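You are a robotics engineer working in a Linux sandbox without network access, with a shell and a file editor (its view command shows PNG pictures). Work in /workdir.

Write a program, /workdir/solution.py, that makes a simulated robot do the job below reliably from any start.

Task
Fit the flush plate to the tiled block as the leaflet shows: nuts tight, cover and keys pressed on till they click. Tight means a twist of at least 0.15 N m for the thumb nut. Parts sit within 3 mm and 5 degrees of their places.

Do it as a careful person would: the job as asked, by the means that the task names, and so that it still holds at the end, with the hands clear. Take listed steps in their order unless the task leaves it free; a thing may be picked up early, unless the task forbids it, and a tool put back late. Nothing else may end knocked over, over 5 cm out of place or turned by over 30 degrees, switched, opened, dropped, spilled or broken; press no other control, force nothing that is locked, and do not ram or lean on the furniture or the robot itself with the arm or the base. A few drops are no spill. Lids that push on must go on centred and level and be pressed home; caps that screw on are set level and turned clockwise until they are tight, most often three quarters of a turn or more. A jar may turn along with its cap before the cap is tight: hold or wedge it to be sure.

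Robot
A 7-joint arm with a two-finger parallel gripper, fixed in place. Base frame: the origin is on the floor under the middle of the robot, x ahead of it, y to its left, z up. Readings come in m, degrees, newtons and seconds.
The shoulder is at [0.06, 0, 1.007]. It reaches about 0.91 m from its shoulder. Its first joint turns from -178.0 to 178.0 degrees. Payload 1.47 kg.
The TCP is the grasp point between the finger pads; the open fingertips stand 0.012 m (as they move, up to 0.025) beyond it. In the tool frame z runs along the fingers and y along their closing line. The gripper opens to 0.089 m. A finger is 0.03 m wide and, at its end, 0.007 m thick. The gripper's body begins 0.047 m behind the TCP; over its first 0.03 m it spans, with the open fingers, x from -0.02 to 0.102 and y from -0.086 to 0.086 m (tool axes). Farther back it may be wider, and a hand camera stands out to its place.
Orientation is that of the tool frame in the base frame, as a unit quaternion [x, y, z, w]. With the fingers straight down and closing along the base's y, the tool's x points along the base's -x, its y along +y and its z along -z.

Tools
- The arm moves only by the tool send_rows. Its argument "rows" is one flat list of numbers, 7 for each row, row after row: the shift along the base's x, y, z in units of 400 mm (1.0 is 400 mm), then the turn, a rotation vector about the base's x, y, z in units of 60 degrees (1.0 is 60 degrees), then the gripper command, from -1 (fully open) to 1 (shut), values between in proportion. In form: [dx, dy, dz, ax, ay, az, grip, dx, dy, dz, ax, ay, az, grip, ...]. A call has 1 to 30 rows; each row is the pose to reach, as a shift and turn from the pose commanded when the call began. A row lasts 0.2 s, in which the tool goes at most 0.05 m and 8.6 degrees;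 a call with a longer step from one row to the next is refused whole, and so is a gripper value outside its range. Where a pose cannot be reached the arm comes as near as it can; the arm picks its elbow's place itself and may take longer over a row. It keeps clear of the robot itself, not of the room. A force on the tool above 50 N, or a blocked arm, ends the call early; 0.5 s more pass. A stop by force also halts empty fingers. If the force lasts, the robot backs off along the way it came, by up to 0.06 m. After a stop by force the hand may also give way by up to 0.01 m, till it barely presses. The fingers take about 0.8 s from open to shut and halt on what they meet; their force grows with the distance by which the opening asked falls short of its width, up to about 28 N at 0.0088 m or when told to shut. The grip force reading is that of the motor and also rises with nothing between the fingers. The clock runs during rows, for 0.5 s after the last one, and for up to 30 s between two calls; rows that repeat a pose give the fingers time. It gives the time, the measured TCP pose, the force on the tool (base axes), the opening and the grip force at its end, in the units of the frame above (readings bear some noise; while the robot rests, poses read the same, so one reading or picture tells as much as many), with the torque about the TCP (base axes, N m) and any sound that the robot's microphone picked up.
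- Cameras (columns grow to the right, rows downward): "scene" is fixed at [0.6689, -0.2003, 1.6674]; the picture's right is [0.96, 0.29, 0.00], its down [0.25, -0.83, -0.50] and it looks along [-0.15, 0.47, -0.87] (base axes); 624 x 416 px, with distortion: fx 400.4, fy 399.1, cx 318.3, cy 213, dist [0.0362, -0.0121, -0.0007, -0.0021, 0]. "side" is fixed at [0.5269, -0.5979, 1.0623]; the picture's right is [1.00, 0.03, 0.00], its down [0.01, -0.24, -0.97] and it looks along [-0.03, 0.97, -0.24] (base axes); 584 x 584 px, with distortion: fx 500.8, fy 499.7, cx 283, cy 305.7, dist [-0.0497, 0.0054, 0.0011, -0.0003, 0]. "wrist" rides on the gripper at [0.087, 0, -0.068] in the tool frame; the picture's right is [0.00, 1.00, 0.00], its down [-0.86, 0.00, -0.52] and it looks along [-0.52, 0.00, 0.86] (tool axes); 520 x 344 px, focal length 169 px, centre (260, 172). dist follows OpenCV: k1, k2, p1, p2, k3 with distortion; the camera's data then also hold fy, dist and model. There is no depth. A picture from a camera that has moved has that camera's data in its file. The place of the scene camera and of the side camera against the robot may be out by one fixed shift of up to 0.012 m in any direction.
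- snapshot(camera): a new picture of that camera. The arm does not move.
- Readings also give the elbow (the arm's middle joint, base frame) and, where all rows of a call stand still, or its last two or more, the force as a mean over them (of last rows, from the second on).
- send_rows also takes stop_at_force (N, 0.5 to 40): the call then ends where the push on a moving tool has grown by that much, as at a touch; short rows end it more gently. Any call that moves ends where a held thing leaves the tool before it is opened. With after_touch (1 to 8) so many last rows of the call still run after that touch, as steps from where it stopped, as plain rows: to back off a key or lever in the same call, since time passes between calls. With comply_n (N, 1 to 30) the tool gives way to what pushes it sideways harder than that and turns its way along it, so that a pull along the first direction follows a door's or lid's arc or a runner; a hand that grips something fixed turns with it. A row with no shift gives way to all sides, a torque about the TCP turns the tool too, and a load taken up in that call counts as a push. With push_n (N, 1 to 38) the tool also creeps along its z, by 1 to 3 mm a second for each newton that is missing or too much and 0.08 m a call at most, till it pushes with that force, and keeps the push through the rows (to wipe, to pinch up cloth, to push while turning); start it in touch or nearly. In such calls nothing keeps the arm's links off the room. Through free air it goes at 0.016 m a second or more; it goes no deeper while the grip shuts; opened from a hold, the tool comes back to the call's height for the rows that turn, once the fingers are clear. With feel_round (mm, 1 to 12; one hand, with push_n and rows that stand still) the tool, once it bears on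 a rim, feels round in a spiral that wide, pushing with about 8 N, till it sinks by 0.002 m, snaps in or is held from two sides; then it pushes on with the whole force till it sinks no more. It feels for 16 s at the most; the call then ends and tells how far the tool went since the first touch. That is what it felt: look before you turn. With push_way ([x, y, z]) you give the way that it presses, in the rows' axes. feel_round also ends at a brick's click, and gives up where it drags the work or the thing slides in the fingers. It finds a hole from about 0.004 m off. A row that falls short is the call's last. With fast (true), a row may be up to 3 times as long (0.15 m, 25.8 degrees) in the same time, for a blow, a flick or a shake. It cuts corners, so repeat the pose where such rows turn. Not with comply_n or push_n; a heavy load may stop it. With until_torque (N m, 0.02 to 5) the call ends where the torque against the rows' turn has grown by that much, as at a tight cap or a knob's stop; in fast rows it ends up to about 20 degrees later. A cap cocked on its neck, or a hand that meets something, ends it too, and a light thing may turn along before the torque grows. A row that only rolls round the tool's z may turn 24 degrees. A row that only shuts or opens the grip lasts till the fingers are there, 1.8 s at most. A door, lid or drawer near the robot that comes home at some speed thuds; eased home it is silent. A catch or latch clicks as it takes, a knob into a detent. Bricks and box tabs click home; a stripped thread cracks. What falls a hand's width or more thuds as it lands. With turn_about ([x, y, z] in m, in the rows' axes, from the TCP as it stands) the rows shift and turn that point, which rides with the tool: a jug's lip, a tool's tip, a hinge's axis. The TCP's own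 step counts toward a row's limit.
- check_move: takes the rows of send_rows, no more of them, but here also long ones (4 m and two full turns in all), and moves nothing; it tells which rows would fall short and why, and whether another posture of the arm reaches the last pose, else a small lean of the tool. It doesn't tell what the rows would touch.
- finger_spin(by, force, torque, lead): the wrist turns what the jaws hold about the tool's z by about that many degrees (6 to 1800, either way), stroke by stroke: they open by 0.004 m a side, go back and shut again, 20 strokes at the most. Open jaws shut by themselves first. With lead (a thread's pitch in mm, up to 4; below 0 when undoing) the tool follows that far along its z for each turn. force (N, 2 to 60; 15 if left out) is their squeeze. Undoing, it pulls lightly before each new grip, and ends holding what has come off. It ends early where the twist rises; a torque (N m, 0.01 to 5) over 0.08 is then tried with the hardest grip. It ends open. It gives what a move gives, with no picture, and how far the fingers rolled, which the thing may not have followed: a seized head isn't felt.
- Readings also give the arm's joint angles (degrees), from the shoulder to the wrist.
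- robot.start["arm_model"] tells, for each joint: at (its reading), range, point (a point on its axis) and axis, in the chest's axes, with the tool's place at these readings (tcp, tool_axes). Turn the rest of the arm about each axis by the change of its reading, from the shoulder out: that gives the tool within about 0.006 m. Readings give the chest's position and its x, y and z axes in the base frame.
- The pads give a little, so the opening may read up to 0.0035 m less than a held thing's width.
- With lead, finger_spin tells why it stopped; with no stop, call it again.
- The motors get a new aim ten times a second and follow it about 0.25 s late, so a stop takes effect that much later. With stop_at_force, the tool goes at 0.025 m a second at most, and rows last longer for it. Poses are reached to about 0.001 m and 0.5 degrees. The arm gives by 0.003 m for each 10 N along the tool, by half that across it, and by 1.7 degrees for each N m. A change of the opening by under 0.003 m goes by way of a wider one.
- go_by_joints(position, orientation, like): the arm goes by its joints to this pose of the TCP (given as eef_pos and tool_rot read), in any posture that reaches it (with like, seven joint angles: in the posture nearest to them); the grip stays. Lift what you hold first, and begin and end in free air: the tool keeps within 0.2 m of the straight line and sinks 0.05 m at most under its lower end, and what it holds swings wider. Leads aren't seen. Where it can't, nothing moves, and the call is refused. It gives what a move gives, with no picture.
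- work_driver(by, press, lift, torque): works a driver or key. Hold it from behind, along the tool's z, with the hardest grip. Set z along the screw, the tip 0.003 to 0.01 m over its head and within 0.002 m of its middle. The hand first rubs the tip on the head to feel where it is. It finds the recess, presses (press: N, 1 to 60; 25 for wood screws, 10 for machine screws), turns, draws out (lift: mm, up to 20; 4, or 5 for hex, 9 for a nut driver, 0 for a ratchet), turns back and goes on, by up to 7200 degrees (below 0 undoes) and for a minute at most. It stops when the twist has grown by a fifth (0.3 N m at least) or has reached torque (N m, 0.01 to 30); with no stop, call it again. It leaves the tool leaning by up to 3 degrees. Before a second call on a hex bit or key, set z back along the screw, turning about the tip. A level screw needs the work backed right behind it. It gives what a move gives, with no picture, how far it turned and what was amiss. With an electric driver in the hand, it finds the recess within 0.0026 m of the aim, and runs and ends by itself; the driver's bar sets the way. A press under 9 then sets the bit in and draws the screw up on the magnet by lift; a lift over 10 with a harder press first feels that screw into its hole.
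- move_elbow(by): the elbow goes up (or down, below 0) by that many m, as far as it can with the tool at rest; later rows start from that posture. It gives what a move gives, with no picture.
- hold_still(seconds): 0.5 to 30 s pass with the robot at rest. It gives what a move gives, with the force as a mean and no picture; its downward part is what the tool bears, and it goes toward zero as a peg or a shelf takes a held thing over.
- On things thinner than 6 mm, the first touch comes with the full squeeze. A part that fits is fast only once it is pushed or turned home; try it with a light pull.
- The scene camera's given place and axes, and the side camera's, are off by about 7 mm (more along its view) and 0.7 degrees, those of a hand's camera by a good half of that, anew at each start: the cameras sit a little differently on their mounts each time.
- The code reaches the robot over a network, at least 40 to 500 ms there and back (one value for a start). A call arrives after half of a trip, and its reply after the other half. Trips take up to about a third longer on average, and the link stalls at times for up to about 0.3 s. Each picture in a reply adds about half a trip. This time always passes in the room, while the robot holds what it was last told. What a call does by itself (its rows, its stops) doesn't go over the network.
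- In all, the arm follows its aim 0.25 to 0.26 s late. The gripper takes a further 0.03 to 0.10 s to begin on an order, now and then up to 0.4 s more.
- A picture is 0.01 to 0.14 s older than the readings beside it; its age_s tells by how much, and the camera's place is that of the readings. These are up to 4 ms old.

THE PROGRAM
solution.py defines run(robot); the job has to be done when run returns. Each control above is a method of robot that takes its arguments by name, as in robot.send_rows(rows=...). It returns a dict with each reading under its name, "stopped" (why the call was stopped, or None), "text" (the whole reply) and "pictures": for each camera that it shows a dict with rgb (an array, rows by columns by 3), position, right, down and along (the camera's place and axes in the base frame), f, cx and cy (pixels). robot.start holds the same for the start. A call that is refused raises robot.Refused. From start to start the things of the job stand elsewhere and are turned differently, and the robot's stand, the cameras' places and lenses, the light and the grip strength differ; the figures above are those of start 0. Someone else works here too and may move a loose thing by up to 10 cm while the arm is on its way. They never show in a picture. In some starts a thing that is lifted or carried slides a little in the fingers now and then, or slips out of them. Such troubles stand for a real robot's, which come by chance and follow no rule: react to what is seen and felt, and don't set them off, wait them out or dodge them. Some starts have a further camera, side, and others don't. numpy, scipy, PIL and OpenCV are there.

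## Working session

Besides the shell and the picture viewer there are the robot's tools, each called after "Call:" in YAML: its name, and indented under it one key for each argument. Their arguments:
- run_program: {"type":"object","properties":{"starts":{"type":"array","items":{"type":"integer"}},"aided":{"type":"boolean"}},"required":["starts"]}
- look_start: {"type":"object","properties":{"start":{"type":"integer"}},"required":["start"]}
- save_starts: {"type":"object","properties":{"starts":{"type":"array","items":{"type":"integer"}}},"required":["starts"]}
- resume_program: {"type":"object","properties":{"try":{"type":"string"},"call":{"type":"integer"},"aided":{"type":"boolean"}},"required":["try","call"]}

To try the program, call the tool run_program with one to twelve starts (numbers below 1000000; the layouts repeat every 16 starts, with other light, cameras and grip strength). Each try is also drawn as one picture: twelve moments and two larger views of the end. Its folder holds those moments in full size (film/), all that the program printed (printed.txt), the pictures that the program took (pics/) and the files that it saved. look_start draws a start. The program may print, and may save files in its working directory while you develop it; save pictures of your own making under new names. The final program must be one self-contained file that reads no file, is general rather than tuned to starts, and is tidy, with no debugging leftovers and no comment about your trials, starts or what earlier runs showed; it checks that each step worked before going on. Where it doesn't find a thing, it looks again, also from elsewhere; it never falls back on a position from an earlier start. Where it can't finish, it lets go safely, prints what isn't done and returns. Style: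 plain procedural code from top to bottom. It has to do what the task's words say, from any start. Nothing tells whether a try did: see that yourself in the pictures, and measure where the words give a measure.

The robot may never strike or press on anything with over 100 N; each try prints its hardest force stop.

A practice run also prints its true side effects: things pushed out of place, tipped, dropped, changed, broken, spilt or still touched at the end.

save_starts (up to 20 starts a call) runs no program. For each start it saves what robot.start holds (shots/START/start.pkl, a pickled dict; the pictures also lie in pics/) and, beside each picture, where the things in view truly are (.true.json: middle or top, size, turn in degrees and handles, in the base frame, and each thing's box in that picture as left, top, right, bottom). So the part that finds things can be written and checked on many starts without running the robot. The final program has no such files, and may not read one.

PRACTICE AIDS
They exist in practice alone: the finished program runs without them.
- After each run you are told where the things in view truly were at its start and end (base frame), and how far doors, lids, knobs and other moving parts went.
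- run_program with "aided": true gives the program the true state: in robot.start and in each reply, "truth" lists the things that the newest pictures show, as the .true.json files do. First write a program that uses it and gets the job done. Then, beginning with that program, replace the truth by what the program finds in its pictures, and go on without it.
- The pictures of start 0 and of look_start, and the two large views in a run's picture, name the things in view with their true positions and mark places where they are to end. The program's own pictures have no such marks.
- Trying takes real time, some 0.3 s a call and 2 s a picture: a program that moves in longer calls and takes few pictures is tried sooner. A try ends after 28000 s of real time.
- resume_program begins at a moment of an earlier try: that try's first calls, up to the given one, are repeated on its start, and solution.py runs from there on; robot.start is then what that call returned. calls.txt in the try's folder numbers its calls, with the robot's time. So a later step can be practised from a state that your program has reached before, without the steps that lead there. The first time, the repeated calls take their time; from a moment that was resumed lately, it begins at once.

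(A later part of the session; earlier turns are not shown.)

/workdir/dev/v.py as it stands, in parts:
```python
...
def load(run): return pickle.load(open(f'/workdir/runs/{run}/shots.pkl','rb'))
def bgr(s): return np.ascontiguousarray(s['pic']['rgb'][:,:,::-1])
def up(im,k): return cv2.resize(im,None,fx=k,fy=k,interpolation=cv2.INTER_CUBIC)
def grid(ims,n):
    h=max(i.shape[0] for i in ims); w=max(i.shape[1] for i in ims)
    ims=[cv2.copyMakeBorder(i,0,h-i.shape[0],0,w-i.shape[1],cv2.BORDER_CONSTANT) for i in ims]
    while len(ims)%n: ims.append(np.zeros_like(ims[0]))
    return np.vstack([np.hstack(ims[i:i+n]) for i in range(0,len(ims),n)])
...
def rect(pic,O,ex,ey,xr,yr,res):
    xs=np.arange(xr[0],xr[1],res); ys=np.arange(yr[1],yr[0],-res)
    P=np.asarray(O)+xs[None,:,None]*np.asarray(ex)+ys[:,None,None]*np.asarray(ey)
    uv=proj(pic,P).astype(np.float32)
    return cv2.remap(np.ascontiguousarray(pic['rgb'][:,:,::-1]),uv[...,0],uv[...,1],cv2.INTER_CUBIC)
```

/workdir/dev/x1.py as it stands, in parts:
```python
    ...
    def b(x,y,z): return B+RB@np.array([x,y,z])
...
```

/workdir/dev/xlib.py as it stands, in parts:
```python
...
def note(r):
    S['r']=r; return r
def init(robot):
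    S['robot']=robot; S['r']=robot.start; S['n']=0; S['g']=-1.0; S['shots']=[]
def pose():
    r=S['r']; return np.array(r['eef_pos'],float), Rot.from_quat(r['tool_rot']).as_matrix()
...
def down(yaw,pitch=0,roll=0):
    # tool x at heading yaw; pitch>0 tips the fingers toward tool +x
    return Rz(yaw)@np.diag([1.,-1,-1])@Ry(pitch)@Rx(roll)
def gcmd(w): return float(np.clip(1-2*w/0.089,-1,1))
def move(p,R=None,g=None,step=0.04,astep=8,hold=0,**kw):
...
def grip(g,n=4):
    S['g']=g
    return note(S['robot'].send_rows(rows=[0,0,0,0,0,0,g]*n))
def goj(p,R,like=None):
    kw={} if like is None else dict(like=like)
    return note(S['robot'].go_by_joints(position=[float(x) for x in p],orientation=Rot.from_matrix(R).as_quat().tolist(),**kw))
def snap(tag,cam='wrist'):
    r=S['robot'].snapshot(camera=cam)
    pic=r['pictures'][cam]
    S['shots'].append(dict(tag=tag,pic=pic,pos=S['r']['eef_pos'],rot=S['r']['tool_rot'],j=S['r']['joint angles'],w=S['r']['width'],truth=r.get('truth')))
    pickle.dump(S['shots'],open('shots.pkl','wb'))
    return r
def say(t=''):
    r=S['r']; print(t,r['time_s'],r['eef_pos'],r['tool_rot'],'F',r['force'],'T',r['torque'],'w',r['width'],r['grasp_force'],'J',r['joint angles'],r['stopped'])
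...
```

Call:
run_program:
  starts: [0]
  aided: true

```text
start 0: the program ran to its end; ended at 196 s after 146 calls; force stops 0; side effects: none; picture: runs/005_start0/film.png
truly, at the start (base frame, m): rocker middle [0.312, 0.517, 0.754], turned -143.0 degrees; push rod middle [0.778, 0.007, 0.747], turned -49.0 degrees; rocker middle [0.314, 0.367, 0.748], turned -150.0 degrees; push rod middle [0.7, -0.053, 0.747], turned -172.0 degrees; guide plate middle [0.177, 0.606, 0.754], turned -48.0 degrees; mounting frame middle [0.322, 0.659, 0.753], turned -48.0 degrees; thumb nut middle [0.839, 0.133, 0.745], turned -125.0 degrees; thumb nut middle [0.478, 0.161, 0.745], turned -78.0 degrees; cover plate middle [0.728, 0.233, 0.758], turned -45.0 degrees; large flush key middle [0.413, 0.263, 0.748], turned -126.0 degrees; small flush key middle [0.664, 0.067, 0.754], turned 81.0 degrees; key board middle [0.686, 0.191, 0.758], turned -45.0 degrees
truly, at the end (base frame, m): rocker middle [0.312, 0.517, 0.754], turned -143.0 degrees; push rod middle [0.778, 0.007, 0.747], turned -49.0 degrees; rocker middle [0.314, 0.367, 0.748], turned -150.0 degrees; push rod middle [0.7, -0.053, 0.747], turned -172.0 degrees; guide plate middle [0.177, 0.606, 0.754], turned -48.0 degrees; mounting frame middle [0.322, 0.659, 0.753], turned -48.0 degrees; thumb nut middle [0.839, 0.133, 0.745], turned -125.0 degrees; thumb nut middle [0.478, 0.161, 0.745], turned -78.0 degrees; cover plate middle [0.728, 0.233, 0.758], turned -45.0 degrees; large flush key middle [0.413, 0.263, 0.748], turned -126.0 degrees; small flush key middle [0.664, 0.067, 0.754], turned 81.0 degrees; key board middle [0.686, 0.191, 0.758], turned -45.0 degrees; tiled block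 middle [0.491, 0.414, 0.769], turned -45.0 degrees; blue pyjama top middle [1.006, 0.158, 0.769], its own corners (two of the hem, then the upper outer ends) [[1.055, 0.178, 0.742], [1.004, 0.136, 0.741], [0.961, 0.083, 0.741], [1.026, 0.231, 0.741]], the middle of its top edge [0.957, 0.13, 0.762], 20% lying open; flush plate leaflet middle [0.676, 0.655, 0.873], turned -48.0 degrees; sample board middle [0.859, 0.308, 0.486], turned -45.0 degrees
truly, parts that move: teal mailer front wall turns from 90 (shut) to 0 (open) degrees: 0 at the start, 0 to 0 on the way, 0 at the end; teal mailer left front ear turns from 90 (shut) to 0 (open) degrees: -0 at the start, -0 to -0 on the way, -0 at the end; teal mailer right front ear turns from 90 (shut) to 0 (open) degrees: -0 at the start, -0 to -0 on the way, -0 at the end
guide 28.3 [0.1783, 0.6034, 0.881] [0.826, -0.557, -0.071, -0.05] F [0.0, 0.0, 0.1] T [0.0, 0.0, -0.01] w 0.0888 0.0 J [23.3, 86.3, 101.8, 92.4, -86.7, 91.6, -175.5] None
frame 46.5 [0.3239, 0.6521, 0.8793] [0.707, -0.701, -0.062, -0.065] F [0.3, 0.5, 0.0] T [0.0, -0.02, -0.04] w 0.0888 0.0 J [30.0, 82.3, 95.8, 64.6, -86.6, 88.3, -175.2] None
rocker 66.6 [0.3065, 0.3736, 0.8] [0.922, -0.378, -0.08, -0.034] F [-0.4, 0.3, 0.3] T [0.02, 0.02, -0.05] w 0.0888 0.1 J [-26.1, 69.4, 86.2, 128.8, -69.8, 66.4, 142.6] None
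lkey 90.0 [0.4107, 0.2657, 0.8782] [-0.654, 0.751, 0.059, 0.066] F [-1.1, 0.4, 0.0] T [-0.04, -0.01, 0.03] w 0.0888 0.1 J [-42.6, 101.1, 110.7, 130.7, -85.9, 102.7, -175.4] None
nut 107.1 [0.4775, 0.1633, 0.881] [-0.545, 0.834, 0.044, 0.074] F [0.3, 0.5, 0.0] T [0.0, -0.01, 0.02] w 0.0888 0.1 J [-54.2, 106.6, 114.0, 129.0, -89.9, 109.0, -175.3] None
skey 123.3 [0.6652, 0.0652, 0.8821] [-0.338, 0.937, 0.029, 0.084] F [-0.1, 0.5, 0.0] T [0.0, -0.04, 0.01] w 0.0888 0.0 J [-49.3, 91.7, 106.7, 94.1, -91.5, 96.6, -175.4] None
rod 148.2 [0.6953, -0.0486, 0.7998] [0.921, -0.38, -0.079, -0.034] F [-0.4, 0.3, 0.6] T [-0.03, -0.01, 0.04] w 0.0888 0.1 J [-43.2, 81.1, 83.5, 65.3, -70.1, 91.7, 66.1] None
holder 172.2 [0.7366, 0.092, 0.8787] [-0.283, 0.955, 0.026, 0.083] F [-0.5, 0.7, -0.4] T [0.01, 0.02, 0.0] w 0.0888 0.1 J [-34.4, 85.6, 100.6, 71.7, -89.8, 91.6, -175.3] None
cover 194.6 [0.7195, 0.2355, 0.8796] [0.708, 0.701, -0.053, 0.064] F [0.0, 0.3, 0.0] T [0.04, -0.01, -0.01] w 0.0888 0.1 J [13.1, 77.0, 76.8, 20.5, -81.8, 102.1, -57.7] None
```

```bash
cd /workdir/dev && python3 -c "
from v import *
S=load('005_start0')
print([(i,s['tag'],round(s['pos'][2],3)) for i,s in enumerate(S)])
cv2.imwrite('/tmp/a.png',grid([up(bgr(S[i])[60:280,120:400],2.2) for i in (0,1,2,4,5,6,32,33,34)],3))
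cv2.imwrite('/tmp/b.png',grid([up(bgr(S[i])[122:222,200:320],4) for i in (8,9,10,11,12,13,16,17,24,25,26,27,28,29,30,20)],4))
"
```

```text
[(0, 'guide', 0.802), (1, 'guide', 0.817), (2, 'guide', 0.815), (3, 'guide', 0.881), (4, 'frame', 0.88), (5, 'frame', 0.88), (6, 'frame', 0.872), (7, 'frame', 0.879), (8, 'rocker', 0.88), (9, 'rocker', 0.878), (10, 'rocker', 0.8), (11, 'rocker', 0.8), (12, 'lkey', 0.801), (13, 'lkey', 0.799), (14, 'lkey', 0.8), (15, 'lkey', 0.878), (16, 'nut', 0.88), (17, 'nut', 0.881), (18, 'nut', 0.799), (19, 'nut', 0.881), (20, 'skey', 0.88), (21, 'skey', 0.88), (22, 'skey', 0.806), (23, 'skey', 0.882), (24, 'rod', 0.802), (25, 'rod', 0.798), (26, 'rod', 0.801), (27, 'rod', 0.8), (28, 'holder', 0.809), (29, 'holder', 0.826), (30, 'holder', 0.824), (31, 'holder', 0.879), (32, 'cover', 0.835), (33, 'cover', 0.877), (34, 'cover', 0.841), (35, 'cover', 0.88)]
```

View /tmp/a.png

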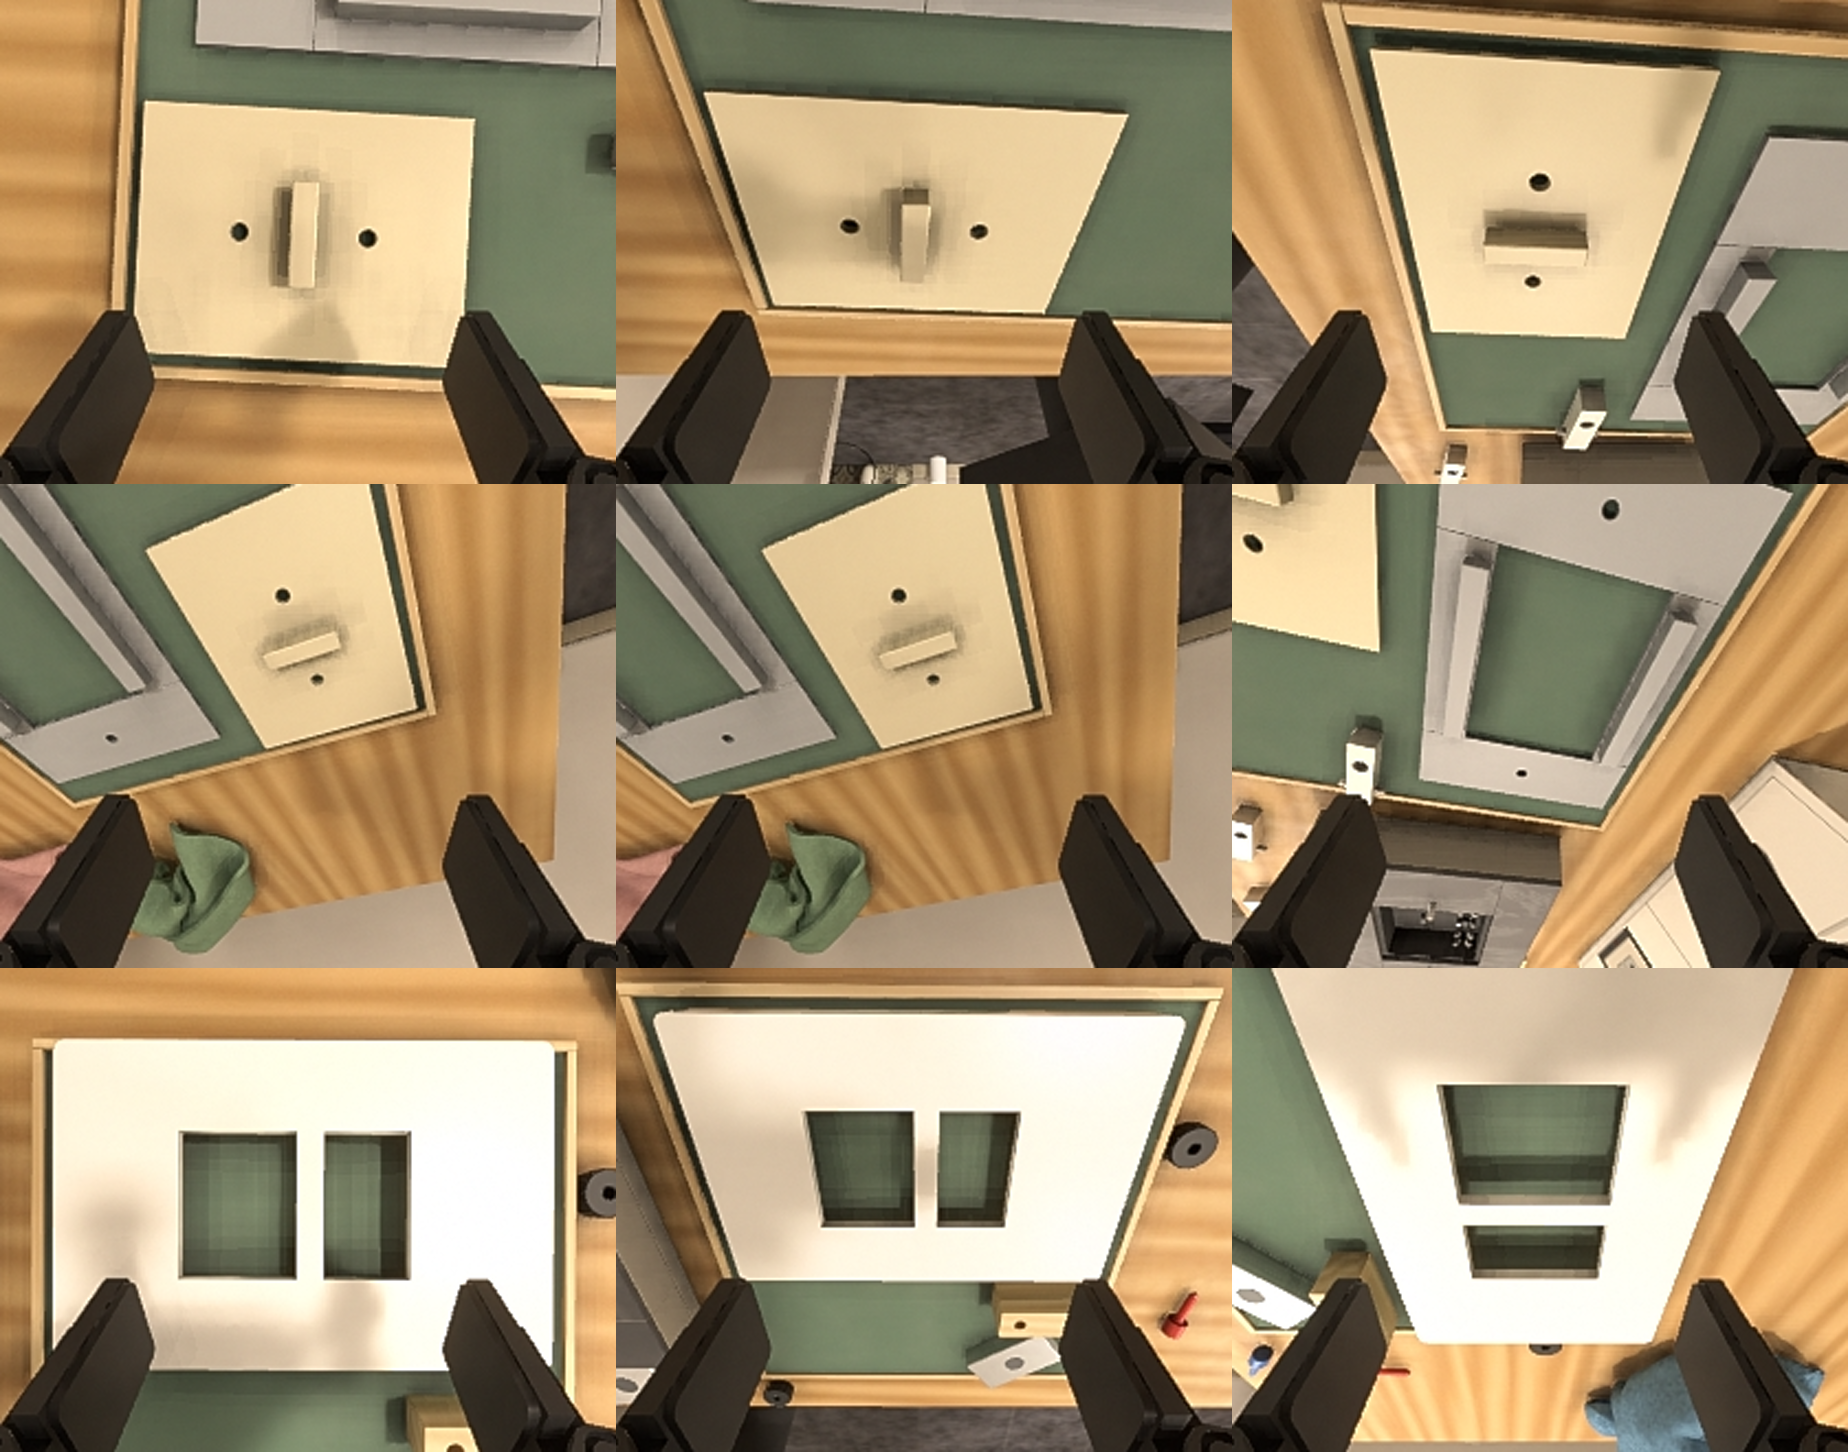

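View /tmp/b.png

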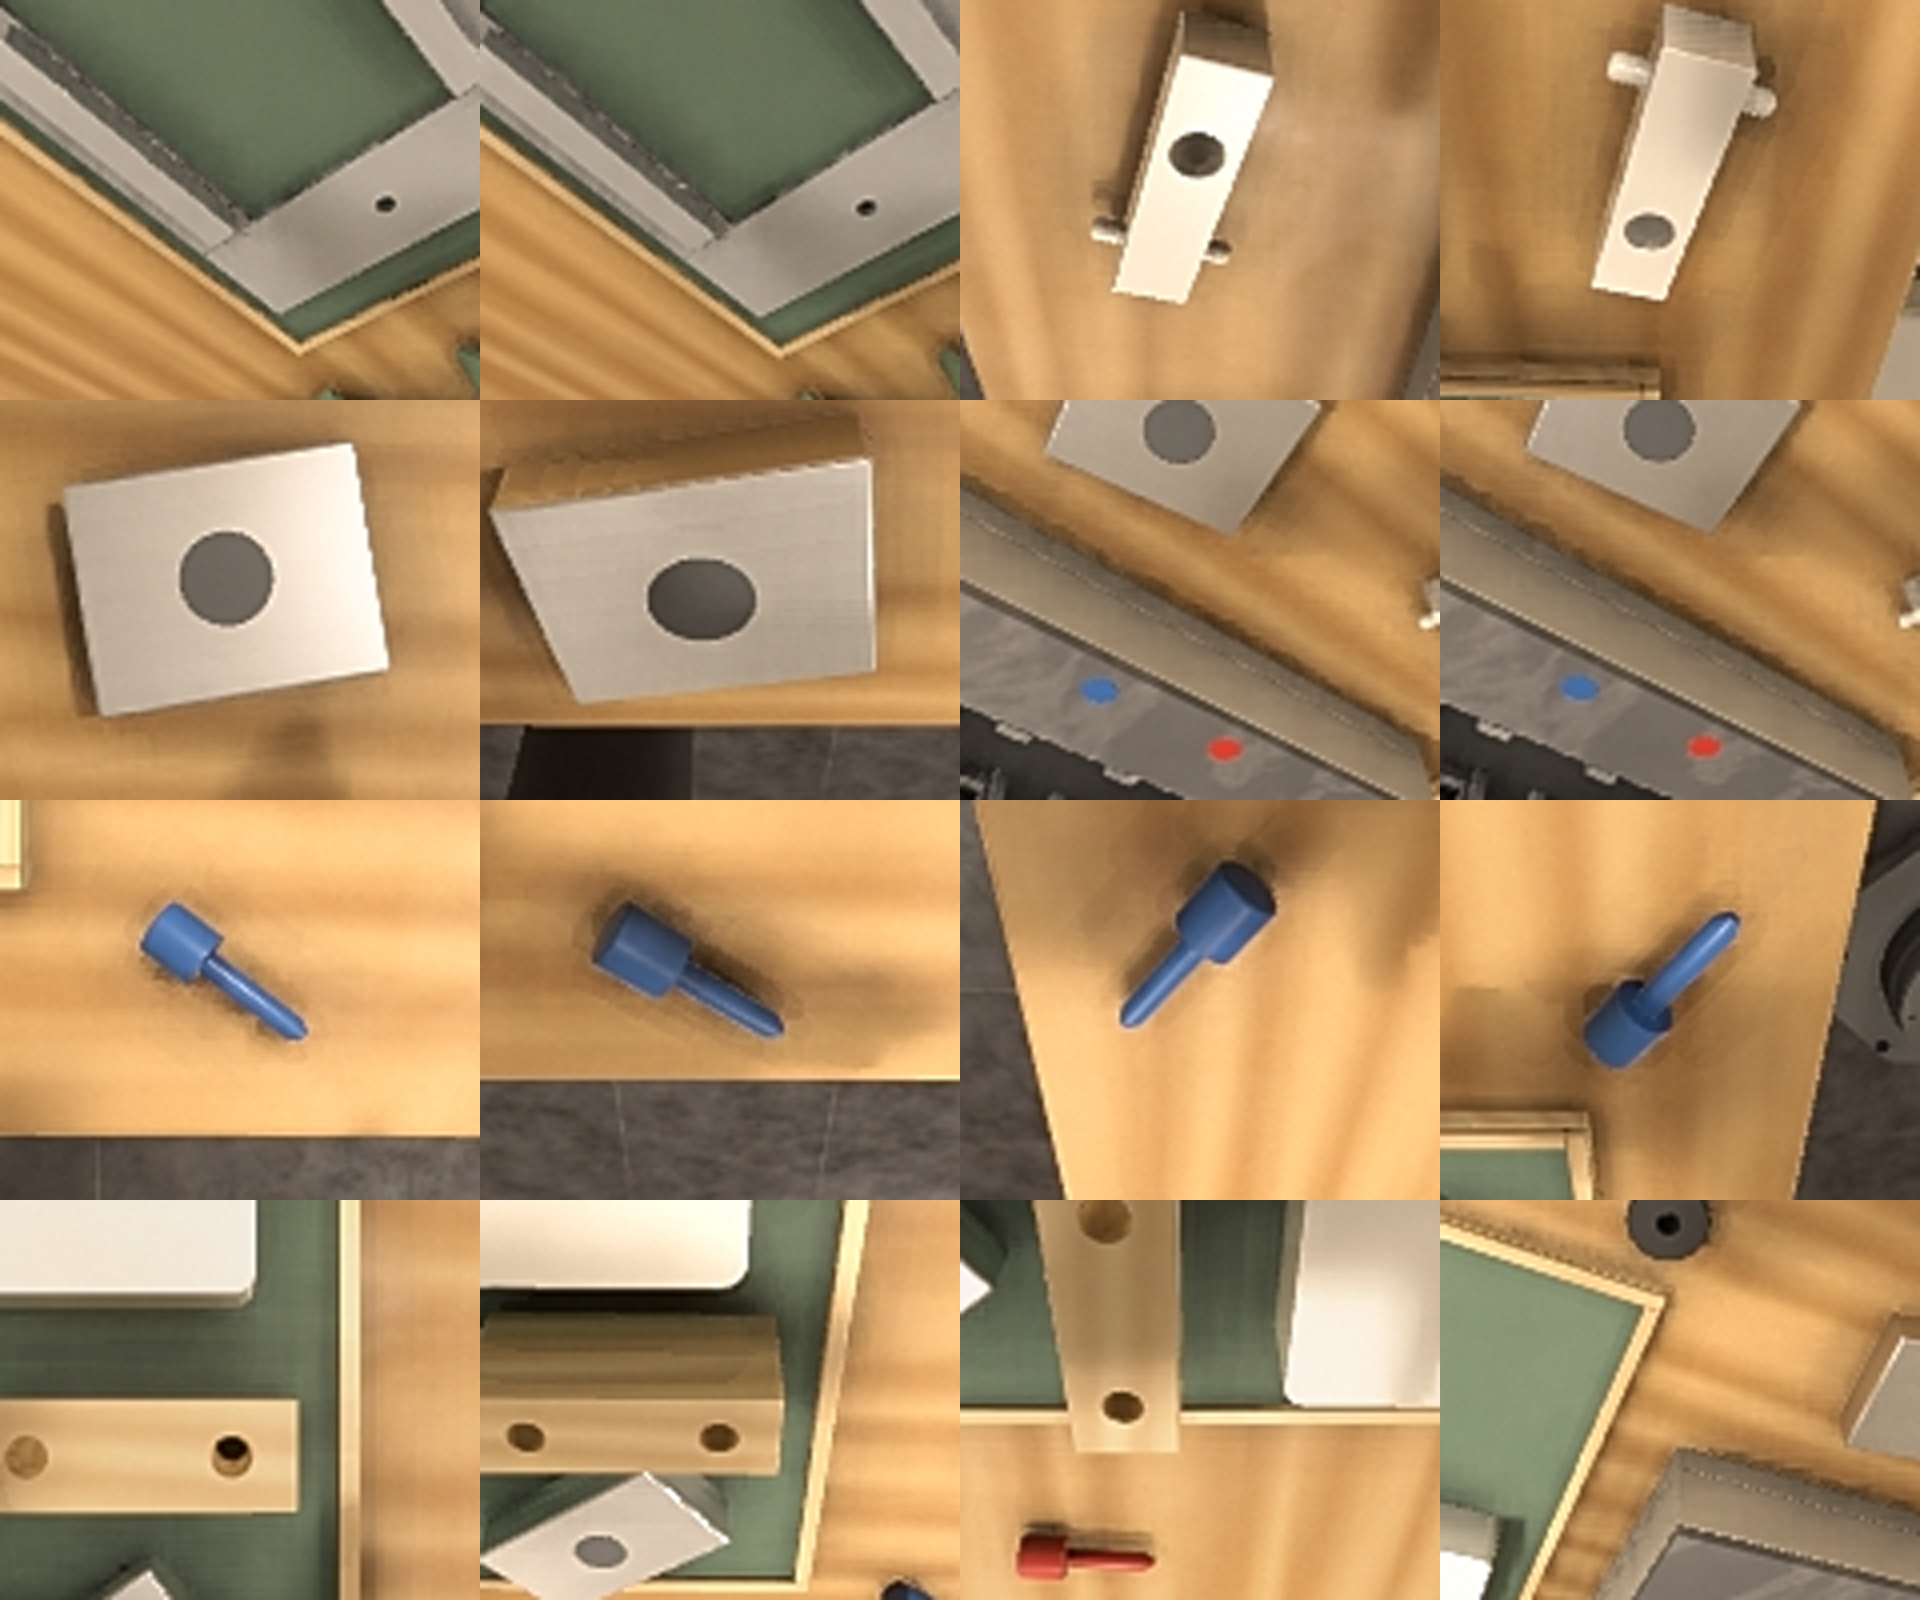

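```bash
cd /workdir/dev && cat > x1.py <<'EOF'
def run(robot):
    init(robot)
    r=goj([0.50,-0.33,0.93],down(0),like=[-40,0,0,100,0,80,0]); say()
    snap('g','side'); snap('w')
    for w in (0.06,0.04,0.02,0.0):
        grip(gcmd(w),5); say('w%.3f'%w); snap('w')
    snap('g','side')
    r=note(robot.send_rows(rows=sum([[0,0,0,0,0,-22.5*i/60,S['g']] for i in range(1,5)],[]))); say('roll')
    snap('g','side')
    grip(gcmd(0.02),5); snap('g','side')
    grip(-1,5); snap('g','side')
    move([0.5,0.1,0.9],down(10)); say()
    def rel(d,n=1,rv=(0,0,0)):
        p0,R0=pose()
        r=note(robot.send_rows(rows=([x/400 for x in d]+[x/60 for x in rv]+[S['g']])*n))
        p1,R1=pose()
        print('cmd',d,rv,n,'got',np.round((p1-p0)*1000,1),np.round(Rot.from_matrix(R1@R0.T).as_rotvec(degrees=True),2),r['force'],r['time_s'])
    for i in range(3): rel((0,0,0),2)
    for d in ((0.5,0,0),(0.5,0,0),(0.5,0,0),(-0.5,0,0),(0,0.3,0),(0,0.3,0),(0,-1,0),(0,0,-1),(0,0,-1),(0,0,-10),(0,0,-10),(0,0,20),(30,0,0),(-30,0,0)):
        rel(d,2)
    rel((0,0,0),2,(0.5,0,0)); rel((0,0,0),2,(0,0.5,0)); rel((0,0,0),2,(0,0,0.5))
    print(S['r']['text'])
    r=note(robot.hold_still(seconds=1)); print(r['text'])
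    goj([0.6,0,0.9],down(0),like=[0,30,0,100,0,70,0]); say()
    for x in (0.77,0.78,0.79):
        r=robot.check_move(rows=[(x-0.6)/0.4,0,(0.765-0.9)/0.4,0,0,0,-1]); print(x,r)
EOF
cat xlib.py x1.py > ../solution.py
```

```text
(no output)
```

Call:
run_program:
  starts: [0]

```text
start 0: the program ran to its end; ended at 46 s after 44 calls; force stops 0; side effects: none; picture: runs/006_start0/film.png
truly, at the start (base frame, m): rocker middle [0.312, 0.517, 0.754], turned -143.0 degrees; push rod middle [0.778, 0.007, 0.747], turned -49.0 degrees; rocker middle [0.314, 0.367, 0.748], turned -150.0 degrees; push rod middle [0.7, -0.053, 0.747], turned -172.0 degrees; guide plate middle [0.177, 0.606, 0.754], turned -48.0 degrees; mounting frame middle [0.322, 0.659, 0.753], turned -48.0 degrees; thumb nut middle [0.839, 0.133, 0.745], turned -125.0 degrees; thumb nut middle [0.478, 0.161, 0.745], turned -78.0 degrees; cover plate middle [0.728, 0.233, 0.758], turned -45.0 degrees; large flush key middle [0.413, 0.263, 0.748], turned -126.0 degrees; small flush key middle [0.664, 0.067, 0.754], turned 81.0 degrees; key board middle [0.686, 0.191, 0.758], turned -45.0 degrees
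truly, at the end (base frame, m): rocker middle [0.312, 0.517, 0.754], turned -143.0 degrees; push rod middle [0.778, 0.007, 0.747], turned -49.0 degrees; rocker middle [0.314, 0.367, 0.748], turned -150.0 degrees; push rod middle [0.7, -0.053, 0.747], turned -172.0 degrees; guide plate middle [0.177, 0.606, 0.754], turned -48.0 degrees; mounting frame middle [0.322, 0.659, 0.753], turned -48.0 degrees; thumb nut middle [0.839, 0.133, 0.745], turned -125.0 degrees; thumb nut middle [0.478, 0.161, 0.745], turned -78.0 degrees; cover plate middle [0.728, 0.233, 0.758], turned -45.0 degrees; large flush key middle [0.413, 0.263, 0.748], turned -126.0 degrees; small flush key middle [0.664, 0.067, 0.754], turned 81.0 degrees; key board middle [0.686, 0.191, 0.758], turned -45.0 degrees; tiled block middle [0.491, 0.414, 0.769], turned -45.0 degrees
) (0, 0, 0) 2 got [-0.6  1.1 -1.2] [0. 0. 0.] [0.1, 0.0, -0.5] 33.1
cmd (0, 0, -1) (0, 0, 0) 2 got [-1.  -0.6  0.1] [0. 0. 0.] [-0.1, -0.5, -0.6] 34.1
cmd (0, 0, -10) (0, 0, 0) 2 got [ -0.6   0.  -11.1] [0. 0. 0.] [-0.6, -0.2, -0.2] 35.2
cmd (0, 0, -10) (0, 0, 0) 2 got [ 0.6  0.  -8.3] [0. 0. 0.] [-0.4, 0.5, 0.8] 36.2
cmd (0, 0, 20) (0, 0, 0) 2 got [-1.8 -0.4 20.4] [0. 0. 0.] [-0.1, 0.3, 0.4] 37.2
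cmd (30, 0, 0) (0, 0, 0) 2 got [29.9 -0.3  0.2] [0. 0. 0.] [-0.1, 0.2, -0.2] 38.2
cmd (-30, 0, 0) (0, 0, 0) 2 got [-29.7   0.7  -1. ] [0. 0. 0.] [-0.2, 0.0, 0.8] 39.3
cmd (0, 0, 0) (0.5, 0, 0) 2 got [ 0.2 -0.1  0.2] [ 0.45  0.15 -0.11] [0.3, 0.9, -0.2] 40.3
cmd (0, 0, 0) (0, 0.5, 0) 2 got [ 0.3 -0.4  0. ] [0.31 0.37 0.12] [-0.1, 0.3, -0.1] 41.3
cmd (0, 0, 0) (0, 0, 0.5) 2 got [-0.2 -0.1 -1.2] [ 0.   -0.    0.57] [-0.4, 0.0, 0.3] 42.3
time_s: 42.3
eef_pos: [0.5003, 0.0991, 0.8982]
tool_rot: [0.996, 0.09, -0.002, -0.006]
force: [-0.4, 0.0, 0.3]
torque: [0.02, 0.0, 0.0]
width: 0.0888
grasp_force: 0.1
joint angles: [-24.8, 1.9, 37.5, 127.1, -0.6, 51.6, 2.7]
elbow: [0.1172, 0.0075, 1.3009]
joints allow a turn about the tool's z of: [170.0, -170.0]
chest position: [0.0, -0.0001, 1.007]
chest axes: [[1.0, 0.0, 0.0], [0.0, 1.0, 0.0], [0.0, 0.0, 1.0]]
time_s: 43.9
eef_pos: [0.5004, 0.0991, 0.8983]
tool_rot: [0.996, 0.09, -0.002, -0.006]
force: [0.6, -0.2, 0.5]
mean force: [0.28, -0.08, 0.04]
torque: [0.0, 0.0, -0.03]
width: 0.0888
grasp_force: 0.1
joint angles: [-24.8, 1.9, 37.5, 127.1, -0.6, 51.6, 2.7]
elbow: [0.1172, 0.0075, 1.3009]
chest position: [0.0, -0.0001, 1.007]
chest axes: [[1.0, 0.0, 0.0], [0.0, 1.0, 0.0], [0.0, 0.0, 1.0]]
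 45.7 [0.6001, -0.0002, 0.8999] [1.0, 0.001, -0.002, 0.001] F [0.2, -0.1, 0.2] T [-0.03, -0.01, 0.0] w 0.0888 0.0 J [9.8, 17.4, -10.8, 106.4, 3.7, 56.7, -2.7] None
0.77 {'stopped': None, 'text': 'every row is in reach', 'every row is in reach': '', 'pictures': {}}
0.78 {'stopped': None, 'text': 'every row is in reach', 'every row is in reach': '', 'pictures': {}}
0.79 {'stopped': None, 'text': 'would fall short: row 1 (row 1: the arm is stretched; short by 0.01 m and 0.0 degrees; no clear posture reaches the last pose from here; it does with the tool turned by [0.0, -15.0, 0.0] degrees about the base axes)', 'would fall short': 'row 1 (row 1: the arm is stretched; short by 0.01 m and 0.0 degrees; no clear posture reaches the last pose from here; it does with the tool turned by [0.0, -15.0, 0.0] degrees about the base axes)', 'pictures': {}}
```

```bash
cd /workdir/dev && cat ../runs/006_start0/printed.txt | cut -c1-420 && python3 -c "
from v import *
S=load('006_start0')
G=[s for s in S if s['tag']=='g']
ims=[]
for s in G[1:]:
    im=rect(s['pic'],s['pos'],[1,0,0],[0,0,1],(-0.11,0.125),(-0.035,0.22),0.0005)
    im=(255*(im/255.)**0.6).astype(np.uint8)
    for x in np.arange(-0.1,0.121,0.02):
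        u=int(round((x+0.11)/0.0005)); cv2.line(im,(u,0),(u,600),(255,0,0) if abs(x)>1e-6 else (0,0,255),1) if 1 else 0
    for z in np.arange(-0.02,0.21,0.02):
        v=int(round((0.22-z)/0.0005)); cv2.line(im,(0,v),(600,v),(255,0,0) if abs(z)>1e-6 else (0,0,255),1)
    ims.append(im)
cv2.imwrite('/tmp/a.png',grid(ims,4))
"
```

```text
 3.4 [0.4993, -0.3298, 0.9296] [1.0, -0.001, 0.0, -0.002] F [-0.9, -0.7, 0.4] T [-0.04, 0.0, 0.01] w 0.0888 0.0 J [-56.0, 18.1, 21.5, 101.4, -7.2, 61.9, -31.9] None
w0.060 5.8 [0.4996, -0.3298, 0.9299] [1.0, 0.0, 0.0, -0.001] F [0.6, -0.3, 0.2] T [0.01, 0.0, 0.0] w 0.0601 0.1 J [-55.9, 18.1, 21.5, 101.4, -7.3, 61.9, -32.0] None
w0.040 8.0 [0.4996, -0.3298, 0.9299] [1.0, 0.0, 0.0, -0.001] F [-0.3, -0.6, 0.8] T [-0.01, -0.02, -0.01] w 0.04 0.1 J [-55.9, 18.1, 21.5, 101.4, -7.3, 61.9, -32.0] None
w0.020 10.2 [0.4996, -0.3298, 0.9299] [1.0, 0.0, 0.0, -0.001] F [-0.8, 0.3, 0.6] T [0.02, 0.02, 0.01] w 0.0202 0.0 J [-55.9, 18.1, 21.5, 101.4, -7.2, 61.9, -32.0] None
w0.000 12.3 [0.4996, -0.3298, 0.9299] [1.0, 0.0, 0.0, -0.001] F [0.4, 0.5, -0.1] T [0.0, 0.0, -0.02] w 0.0 22.5 J [-55.9, 18.1, 21.5, 101.4, -7.2, 61.9, -32.0] None
roll 14.1 [0.4996, -0.3302, 0.93] [-0.706, 0.708, 0.001, 0.0] F [-0.4, 0.0, 0.1] T [0.03, 0.0, 0.0] w 0.0 22.6 J [-44.1, 17.3, 8.0, 101.2, -2.6, 61.8, 55.0] None
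 21.9 [0.5011, 0.0991, 0.8992] [0.996, 0.085, 0.001, 0.002] F [0.7, 0.2, -0.1] T [0.01, 0.02, 0.02] w 0.0888 0.0 J [-18.2, 1.6, 31.0, 127.2, -1.3, 51.3, 3.8] None
cmd (0, 0, 0) (0, 0, 0) 2 got [ 0.  -0.4  0.2] [ 0.12 -0.1   0.  ] [0.3, 1.0, -0.3] 22.9
cmd (0, 0, 0) (0, 0, 0) 2 got [0.1 0.  0. ] [0. 0. 0.] [0.3, -0.3, -0.5] 24.0
cmd (0, 0, 0) (0, 0, 0) 2 got [0. 0. 0.] [0. 0. 0.] [-0.2, 0.1, -0.4] 25.0
cmd (0.5, 0, 0) (0, 0, 0) 2 got [0. 0. 0.] [0. 0. 0.] [1.3, 0.7, -0.8] 26.0
cmd (0.5, 0, 0) (0, 0, 0) 2 got [0. 0. 0.] [0. 0. 0.] [-0.1, 0.0, -0.5] 27.0
cmd (0.5, 0, 0) (0, 0, 0) 2 got [0. 0. 0.] [0. 0. 0.] [0.2, -0.3, -0.8] 28.0
cmd (-0.5, 0, 0) (0, 0, 0) 2 got [1.  0.1 1. ] [0. 0. 0.] [-0.4, 0.5, 0.3] 29.1
cmd (0, 0.3, 0) (0, 0, 0) 2 got [-0.6  1.2 -0.2] [0. 0. 0.] [0.3, -0.2, -0.4] 30.1
cmd (0, 0.3, 0) (0, 0, 0) 2 got [ 0.1 -0.1  0.1] [0. 0. 0.] [0.1, 0.1, 0.0] 31.1
cmd (0, -1, 0) (0, 0, 0) 2 got [ 1.5 -0.7 -0.2] [0. 0. 0.] [-0.6, 0.9, -0.1] 32.1
cmd (0, 0, -1) (0, 0, 0) 2 got [-0.6  1.1 -1.2] [0. 0. 0.] [0.1, 0.0, -0.5] 33.1
cmd (0, 0, -1) (0, 0, 0) 2 got [-1.  -0.6  0.1] [0. 0. 0.] [-0.1, -0.5, -0.6] 34.1
cmd (0, 0, -10) (0, 0, 0) 2 got [ -0.6   0.  -11.1] [0. 0. 0.] [-0.6, -0.2, -0.2] 35.2
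cmd (0, 0, -10) (0, 0, 0) 2 got [ 0.6  0.  -8.3] [0. 0. 0.] [-0.4, 0.5, 0.8] 36.2
cmd (0, 0, 20) (0, 0, 0) 2 got [-1.8 -0.4 20.4] [0. 0. 0.] [-0.1, 0.3, 0.4] 37.2
cmd (30, 0, 0) (0, 0, 0) 2 got [29.9 -0.3  0.2] [0. 0. 0.] [-0.1, 0.2, -0.2] 38.2
cmd (-30, 0, 0) (0, 0, 0) 2 got [-29.7   0.7  -1. ] [0. 0. 0.] [-0.2, 0.0, 0.8] 39.3
cmd (0, 0, 0) (0.5, 0, 0) 2 got [ 0.2 -0.1  0.2] [ 0.45  0.15 -0.11] [0.3, 0.9, -0.2] 40.3
cmd (0, 0, 0) (0, 0.5, 0) 2 got [ 0.3 -0.4  0. ] [0.31 0.37 0.12] [-0.1, 0.3, -0.1] 41.3
cmd (0, 0, 0) (0, 0, 0.5) 2 got [-0.2 -0.1 -1.2] [ 0.   -0.    0.57] [-0.4, 0.0, 0.3] 42.3
time_s: 42.3
eef_pos: [0.5003, 0.0991, 0.8982]
tool_rot: [0.996, 0.09, -0.002, -0.006]
force: [-0.4, 0.0, 0.3]
torque: [0.02, 0.0, 0.0]
width: 0.0888
grasp_force: 0.1
joint angles: [-24.8, 1.9, 37.5, 127.1, -0.6, 51.6, 2.7]
elbow: [0.1172, 0.0075, 1.3009]
joints allow a turn about the tool's z of: [170.0, -170.0]
chest position: [0.0, -0.0001, 1.007]
chest axes: [[1.0, 0.0, 0.0], [0.0, 1.0, 0.0], [0.0, 0.0, 1.0]]
time_s: 43.9
eef_pos: [0.5004, 0.0991, 0.8983]
tool_rot: [0.996, 0.09, -0.002, -0.006]
force: [0.6, -0.2, 0.5]
mean force: [0.28, -0.08, 0.04]
torque: [0.0, 0.0, -0.03]
width: 0.0888
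grasp_force: 0.1
joint angles: [-24.8, 1.9, 37.5, 127.1, -0.6, 51.6, 2.7]
elbow: [0.1172, 0.0075, 1.3009]
chest position: [0.0, -0.0001, 1.007]
chest axes: [[1.0, 0.0, 0.0], [0.0, 1.0, 0.0], [0.0, 0.0, 1.0]]
 45.7 [0.6001, -0.0002, 0.8999] [1.0, 0.001, -0.002, 0.001] F [0.2, -0.1, 0.2] T [-0.03, -0.01, 0.0] w 0.0888 0.0 J [9.8, 17.4, -10.8, 106.4, 3.7, 56.7, -2.7] None
0.77 {'stopped': None, 'text': 'every row is in reach', 'every row is in reach': '', 'pictures': {}}
0.78 {'stopped': None, 'text': 'every row is in reach', 'every row is in reach': '', 'pictures': {}}
0.79 {'stopped': None, 'text': 'would fall short: row 1 (row 1: the arm is stretched; short by 0.01 m and 0.0 degrees; no clear posture reaches the last pose from here; it does with the tool turned by [0.0, -15.0, 0.0] degrees about the base axes)', 'would fall short': 'row 1 (row 1: the arm is stretched; short by 0.01 m and 0.0 degrees; no clear posture reaches the last pose from here; it does with the tool turned b
```

View /tmp/a.png

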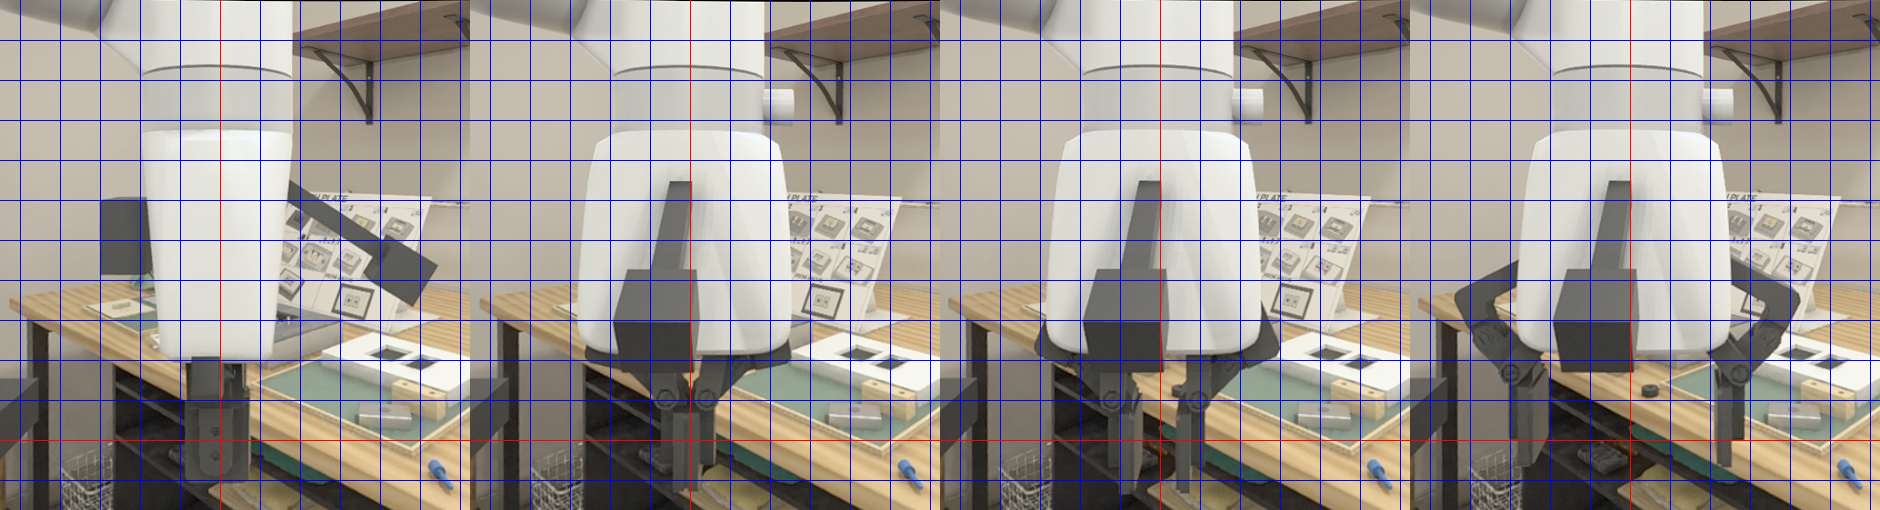

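```bash
cd /workdir/dev && cat > x1.py <<'EOF'
def run(robot):
    init(robot)
    P=np.array([0.55,0.1,0.9])
    out={}
    def test(name,moves,n=1,rep=0,**kw):
        goj(P,down(10),like=[10,20,0,100,0,70,0]); note(robot.hold_still(seconds=0.6))
        c=P.copy(); L=[np.r_[np.zeros(3),(pose()[0]-c)*1000,0,0,0]]
        for d in moves:
            d=np.array(d,float)
            rows=sum([list(d*i/n/400)+[0,0,0,-1] for i in range(1,n+1)],[]); rows+=rows[-7:]*rep
            r=note(robot.send_rows(rows=rows,**kw)); c=c+d/1000
            L.append(np.r_[d,(pose()[0]-c)*1000,Rot.from_matrix(pose()[1]@down(10).T).as_rotvec(degrees=True)])
        L=np.array(L); out[name]=L
        print(name,'err sd',L[1:,3:].std(0).round(2),'mean',L[1:,3:].mean(0).round(2),'diff sd',np.diff(L[:,3:6],axis=0).std(0).round(2),r['time_s'])
    ud=[(0,0,-10),(0,0,10)]*10
    test('1row',ud,1,1); test('5row',ud,5,2); test('saf',ud,2,0,stop_at_force=5)
    test('small',[(0.5,0,0)]*20,1,1); test('z1',[(0,0,-1)]*20,1,1); test('z3',[(0,0,-3)]*15,1,1)
    test('comply',ud[:12],2,1,comply_n=3)
    L=[]
    for i in range(14):
        t=P+[0,0,0.01*(i%2)]; goj(t,down(10),like=S['r']['joint angles']); a=(pose()[0]-t)*1000
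        note(robot.hold_still(seconds=0.5)); L.append(np.r_[a,(pose()[0]-t)*1000])
    out['goj']=np.array(L); print('goj',np.array(L).std(0).round(2),np.array(L).mean(0).round(2))
    pickle.dump(out,open('o.pkl','wb'))
EOF
cat xlib.py x1.py > ../solution.py
```

```text
(no output)
```

Call:
run_program:
  starts: [0]

```text
start 0: the program ran to its end; ended at 197 s after 169 calls; force stops 0; side effects: none; picture: runs/007_start0/film.png
truly, at the start (base frame, m): rocker middle [0.312, 0.517, 0.754], turned -143.0 degrees; push rod middle [0.778, 0.007, 0.747], turned -49.0 degrees; rocker middle [0.314, 0.367, 0.748], turned -150.0 degrees; push rod middle [0.7, -0.053, 0.747], turned -172.0 degrees; guide plate middle [0.177, 0.606, 0.754], turned -48.0 degrees; mounting frame middle [0.322, 0.659, 0.753], turned -48.0 degrees; thumb nut middle [0.839, 0.133, 0.745], turned -125.0 degrees; thumb nut middle [0.478, 0.161, 0.745], turned -78.0 degrees; cover plate middle [0.728, 0.233, 0.758], turned -45.0 degrees; large flush key middle [0.413, 0.263, 0.748], turned -126.0 degrees; small flush key middle [0.664, 0.067, 0.754], turned 81.0 degrees; key board middle [0.686, 0.191, 0.758], turned -45.0 degrees
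truly, at the end (base frame, m): rocker middle [0.312, 0.517, 0.754], turned -143.0 degrees; push rod middle [0.778, 0.007, 0.747], turned -49.0 degrees; rocker middle [0.314, 0.367, 0.748], turned -150.0 degrees; push rod middle [0.7, -0.053, 0.747], turned -172.0 degrees; guide plate middle [0.177, 0.606, 0.754], turned -48.0 degrees; mounting frame middle [0.322, 0.659, 0.753], turned -48.0 degrees; thumb nut middle [0.839, 0.133, 0.745], turned -125.0 degrees; thumb nut middle [0.478, 0.161, 0.745], turned -78.0 degrees; cover plate middle [0.728, 0.233, 0.758], turned -45.0 degrees; large flush key middle [0.413, 0.263, 0.748], turned -126.0 degrees; small flush key middle [0.664, 0.067, 0.754], turned 81.0 degrees; key board middle [0.686, 0.191, 0.758], turned -45.0 degrees; tiled block middle [0.491, 0.414, 0.769], turned -45.0 degrees
1row err sd [1.05 0.66 0.61 0.   0.   0.  ] mean [ 0.54 -0.14  0.21  0.    0.   -0.13] diff sd [0.7  0.61 0.73] 25.3
5row err sd [0.44 0.47 0.42 0.   0.   0.  ] mean [-0.01 -0.03  0.2   0.    0.   -0.13] diff sd [0.63 0.73 0.65] 67.9
saf err sd [0.77 0.65 0.8  0.   0.05 0.02] mean [-0.32  0.01  0.22  0.   -0.03 -0.12] diff sd [0.75 0.84 0.71] 90.4
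small err sd [0.38 0.5  0.45 0.   0.   0.  ] mean [ 0.05  0.2   0.06  0.    0.   -0.13] diff sd [0.52 0.61 0.42] 112.8
z1 err sd [0.56 0.44 0.44 0.   0.   0.  ] mean [ 0.35  0.04 -0.19  0.    0.   -0.13] diff sd [0.42 0.62 0.55] 135.3
z3 err sd [0.4  0.46 0.53 0.   0.   0.  ] mean [-0.19 -0.25 -0.32  0.    0.   -0.13] diff sd [0.44 0.47 0.53] 152.6
comply err sd [0.26 0.12 0.23 0.   0.   0.  ] mean [-0.11  0.22  0.02  0.    0.   -0.13] diff sd [0.33 0.18 0.35] 169.4
goj [0.24 0.16 0.34 0.22 0.14 0.29] [-0.06  0.22 -0.04 -0.06  0.22  0.06]
```

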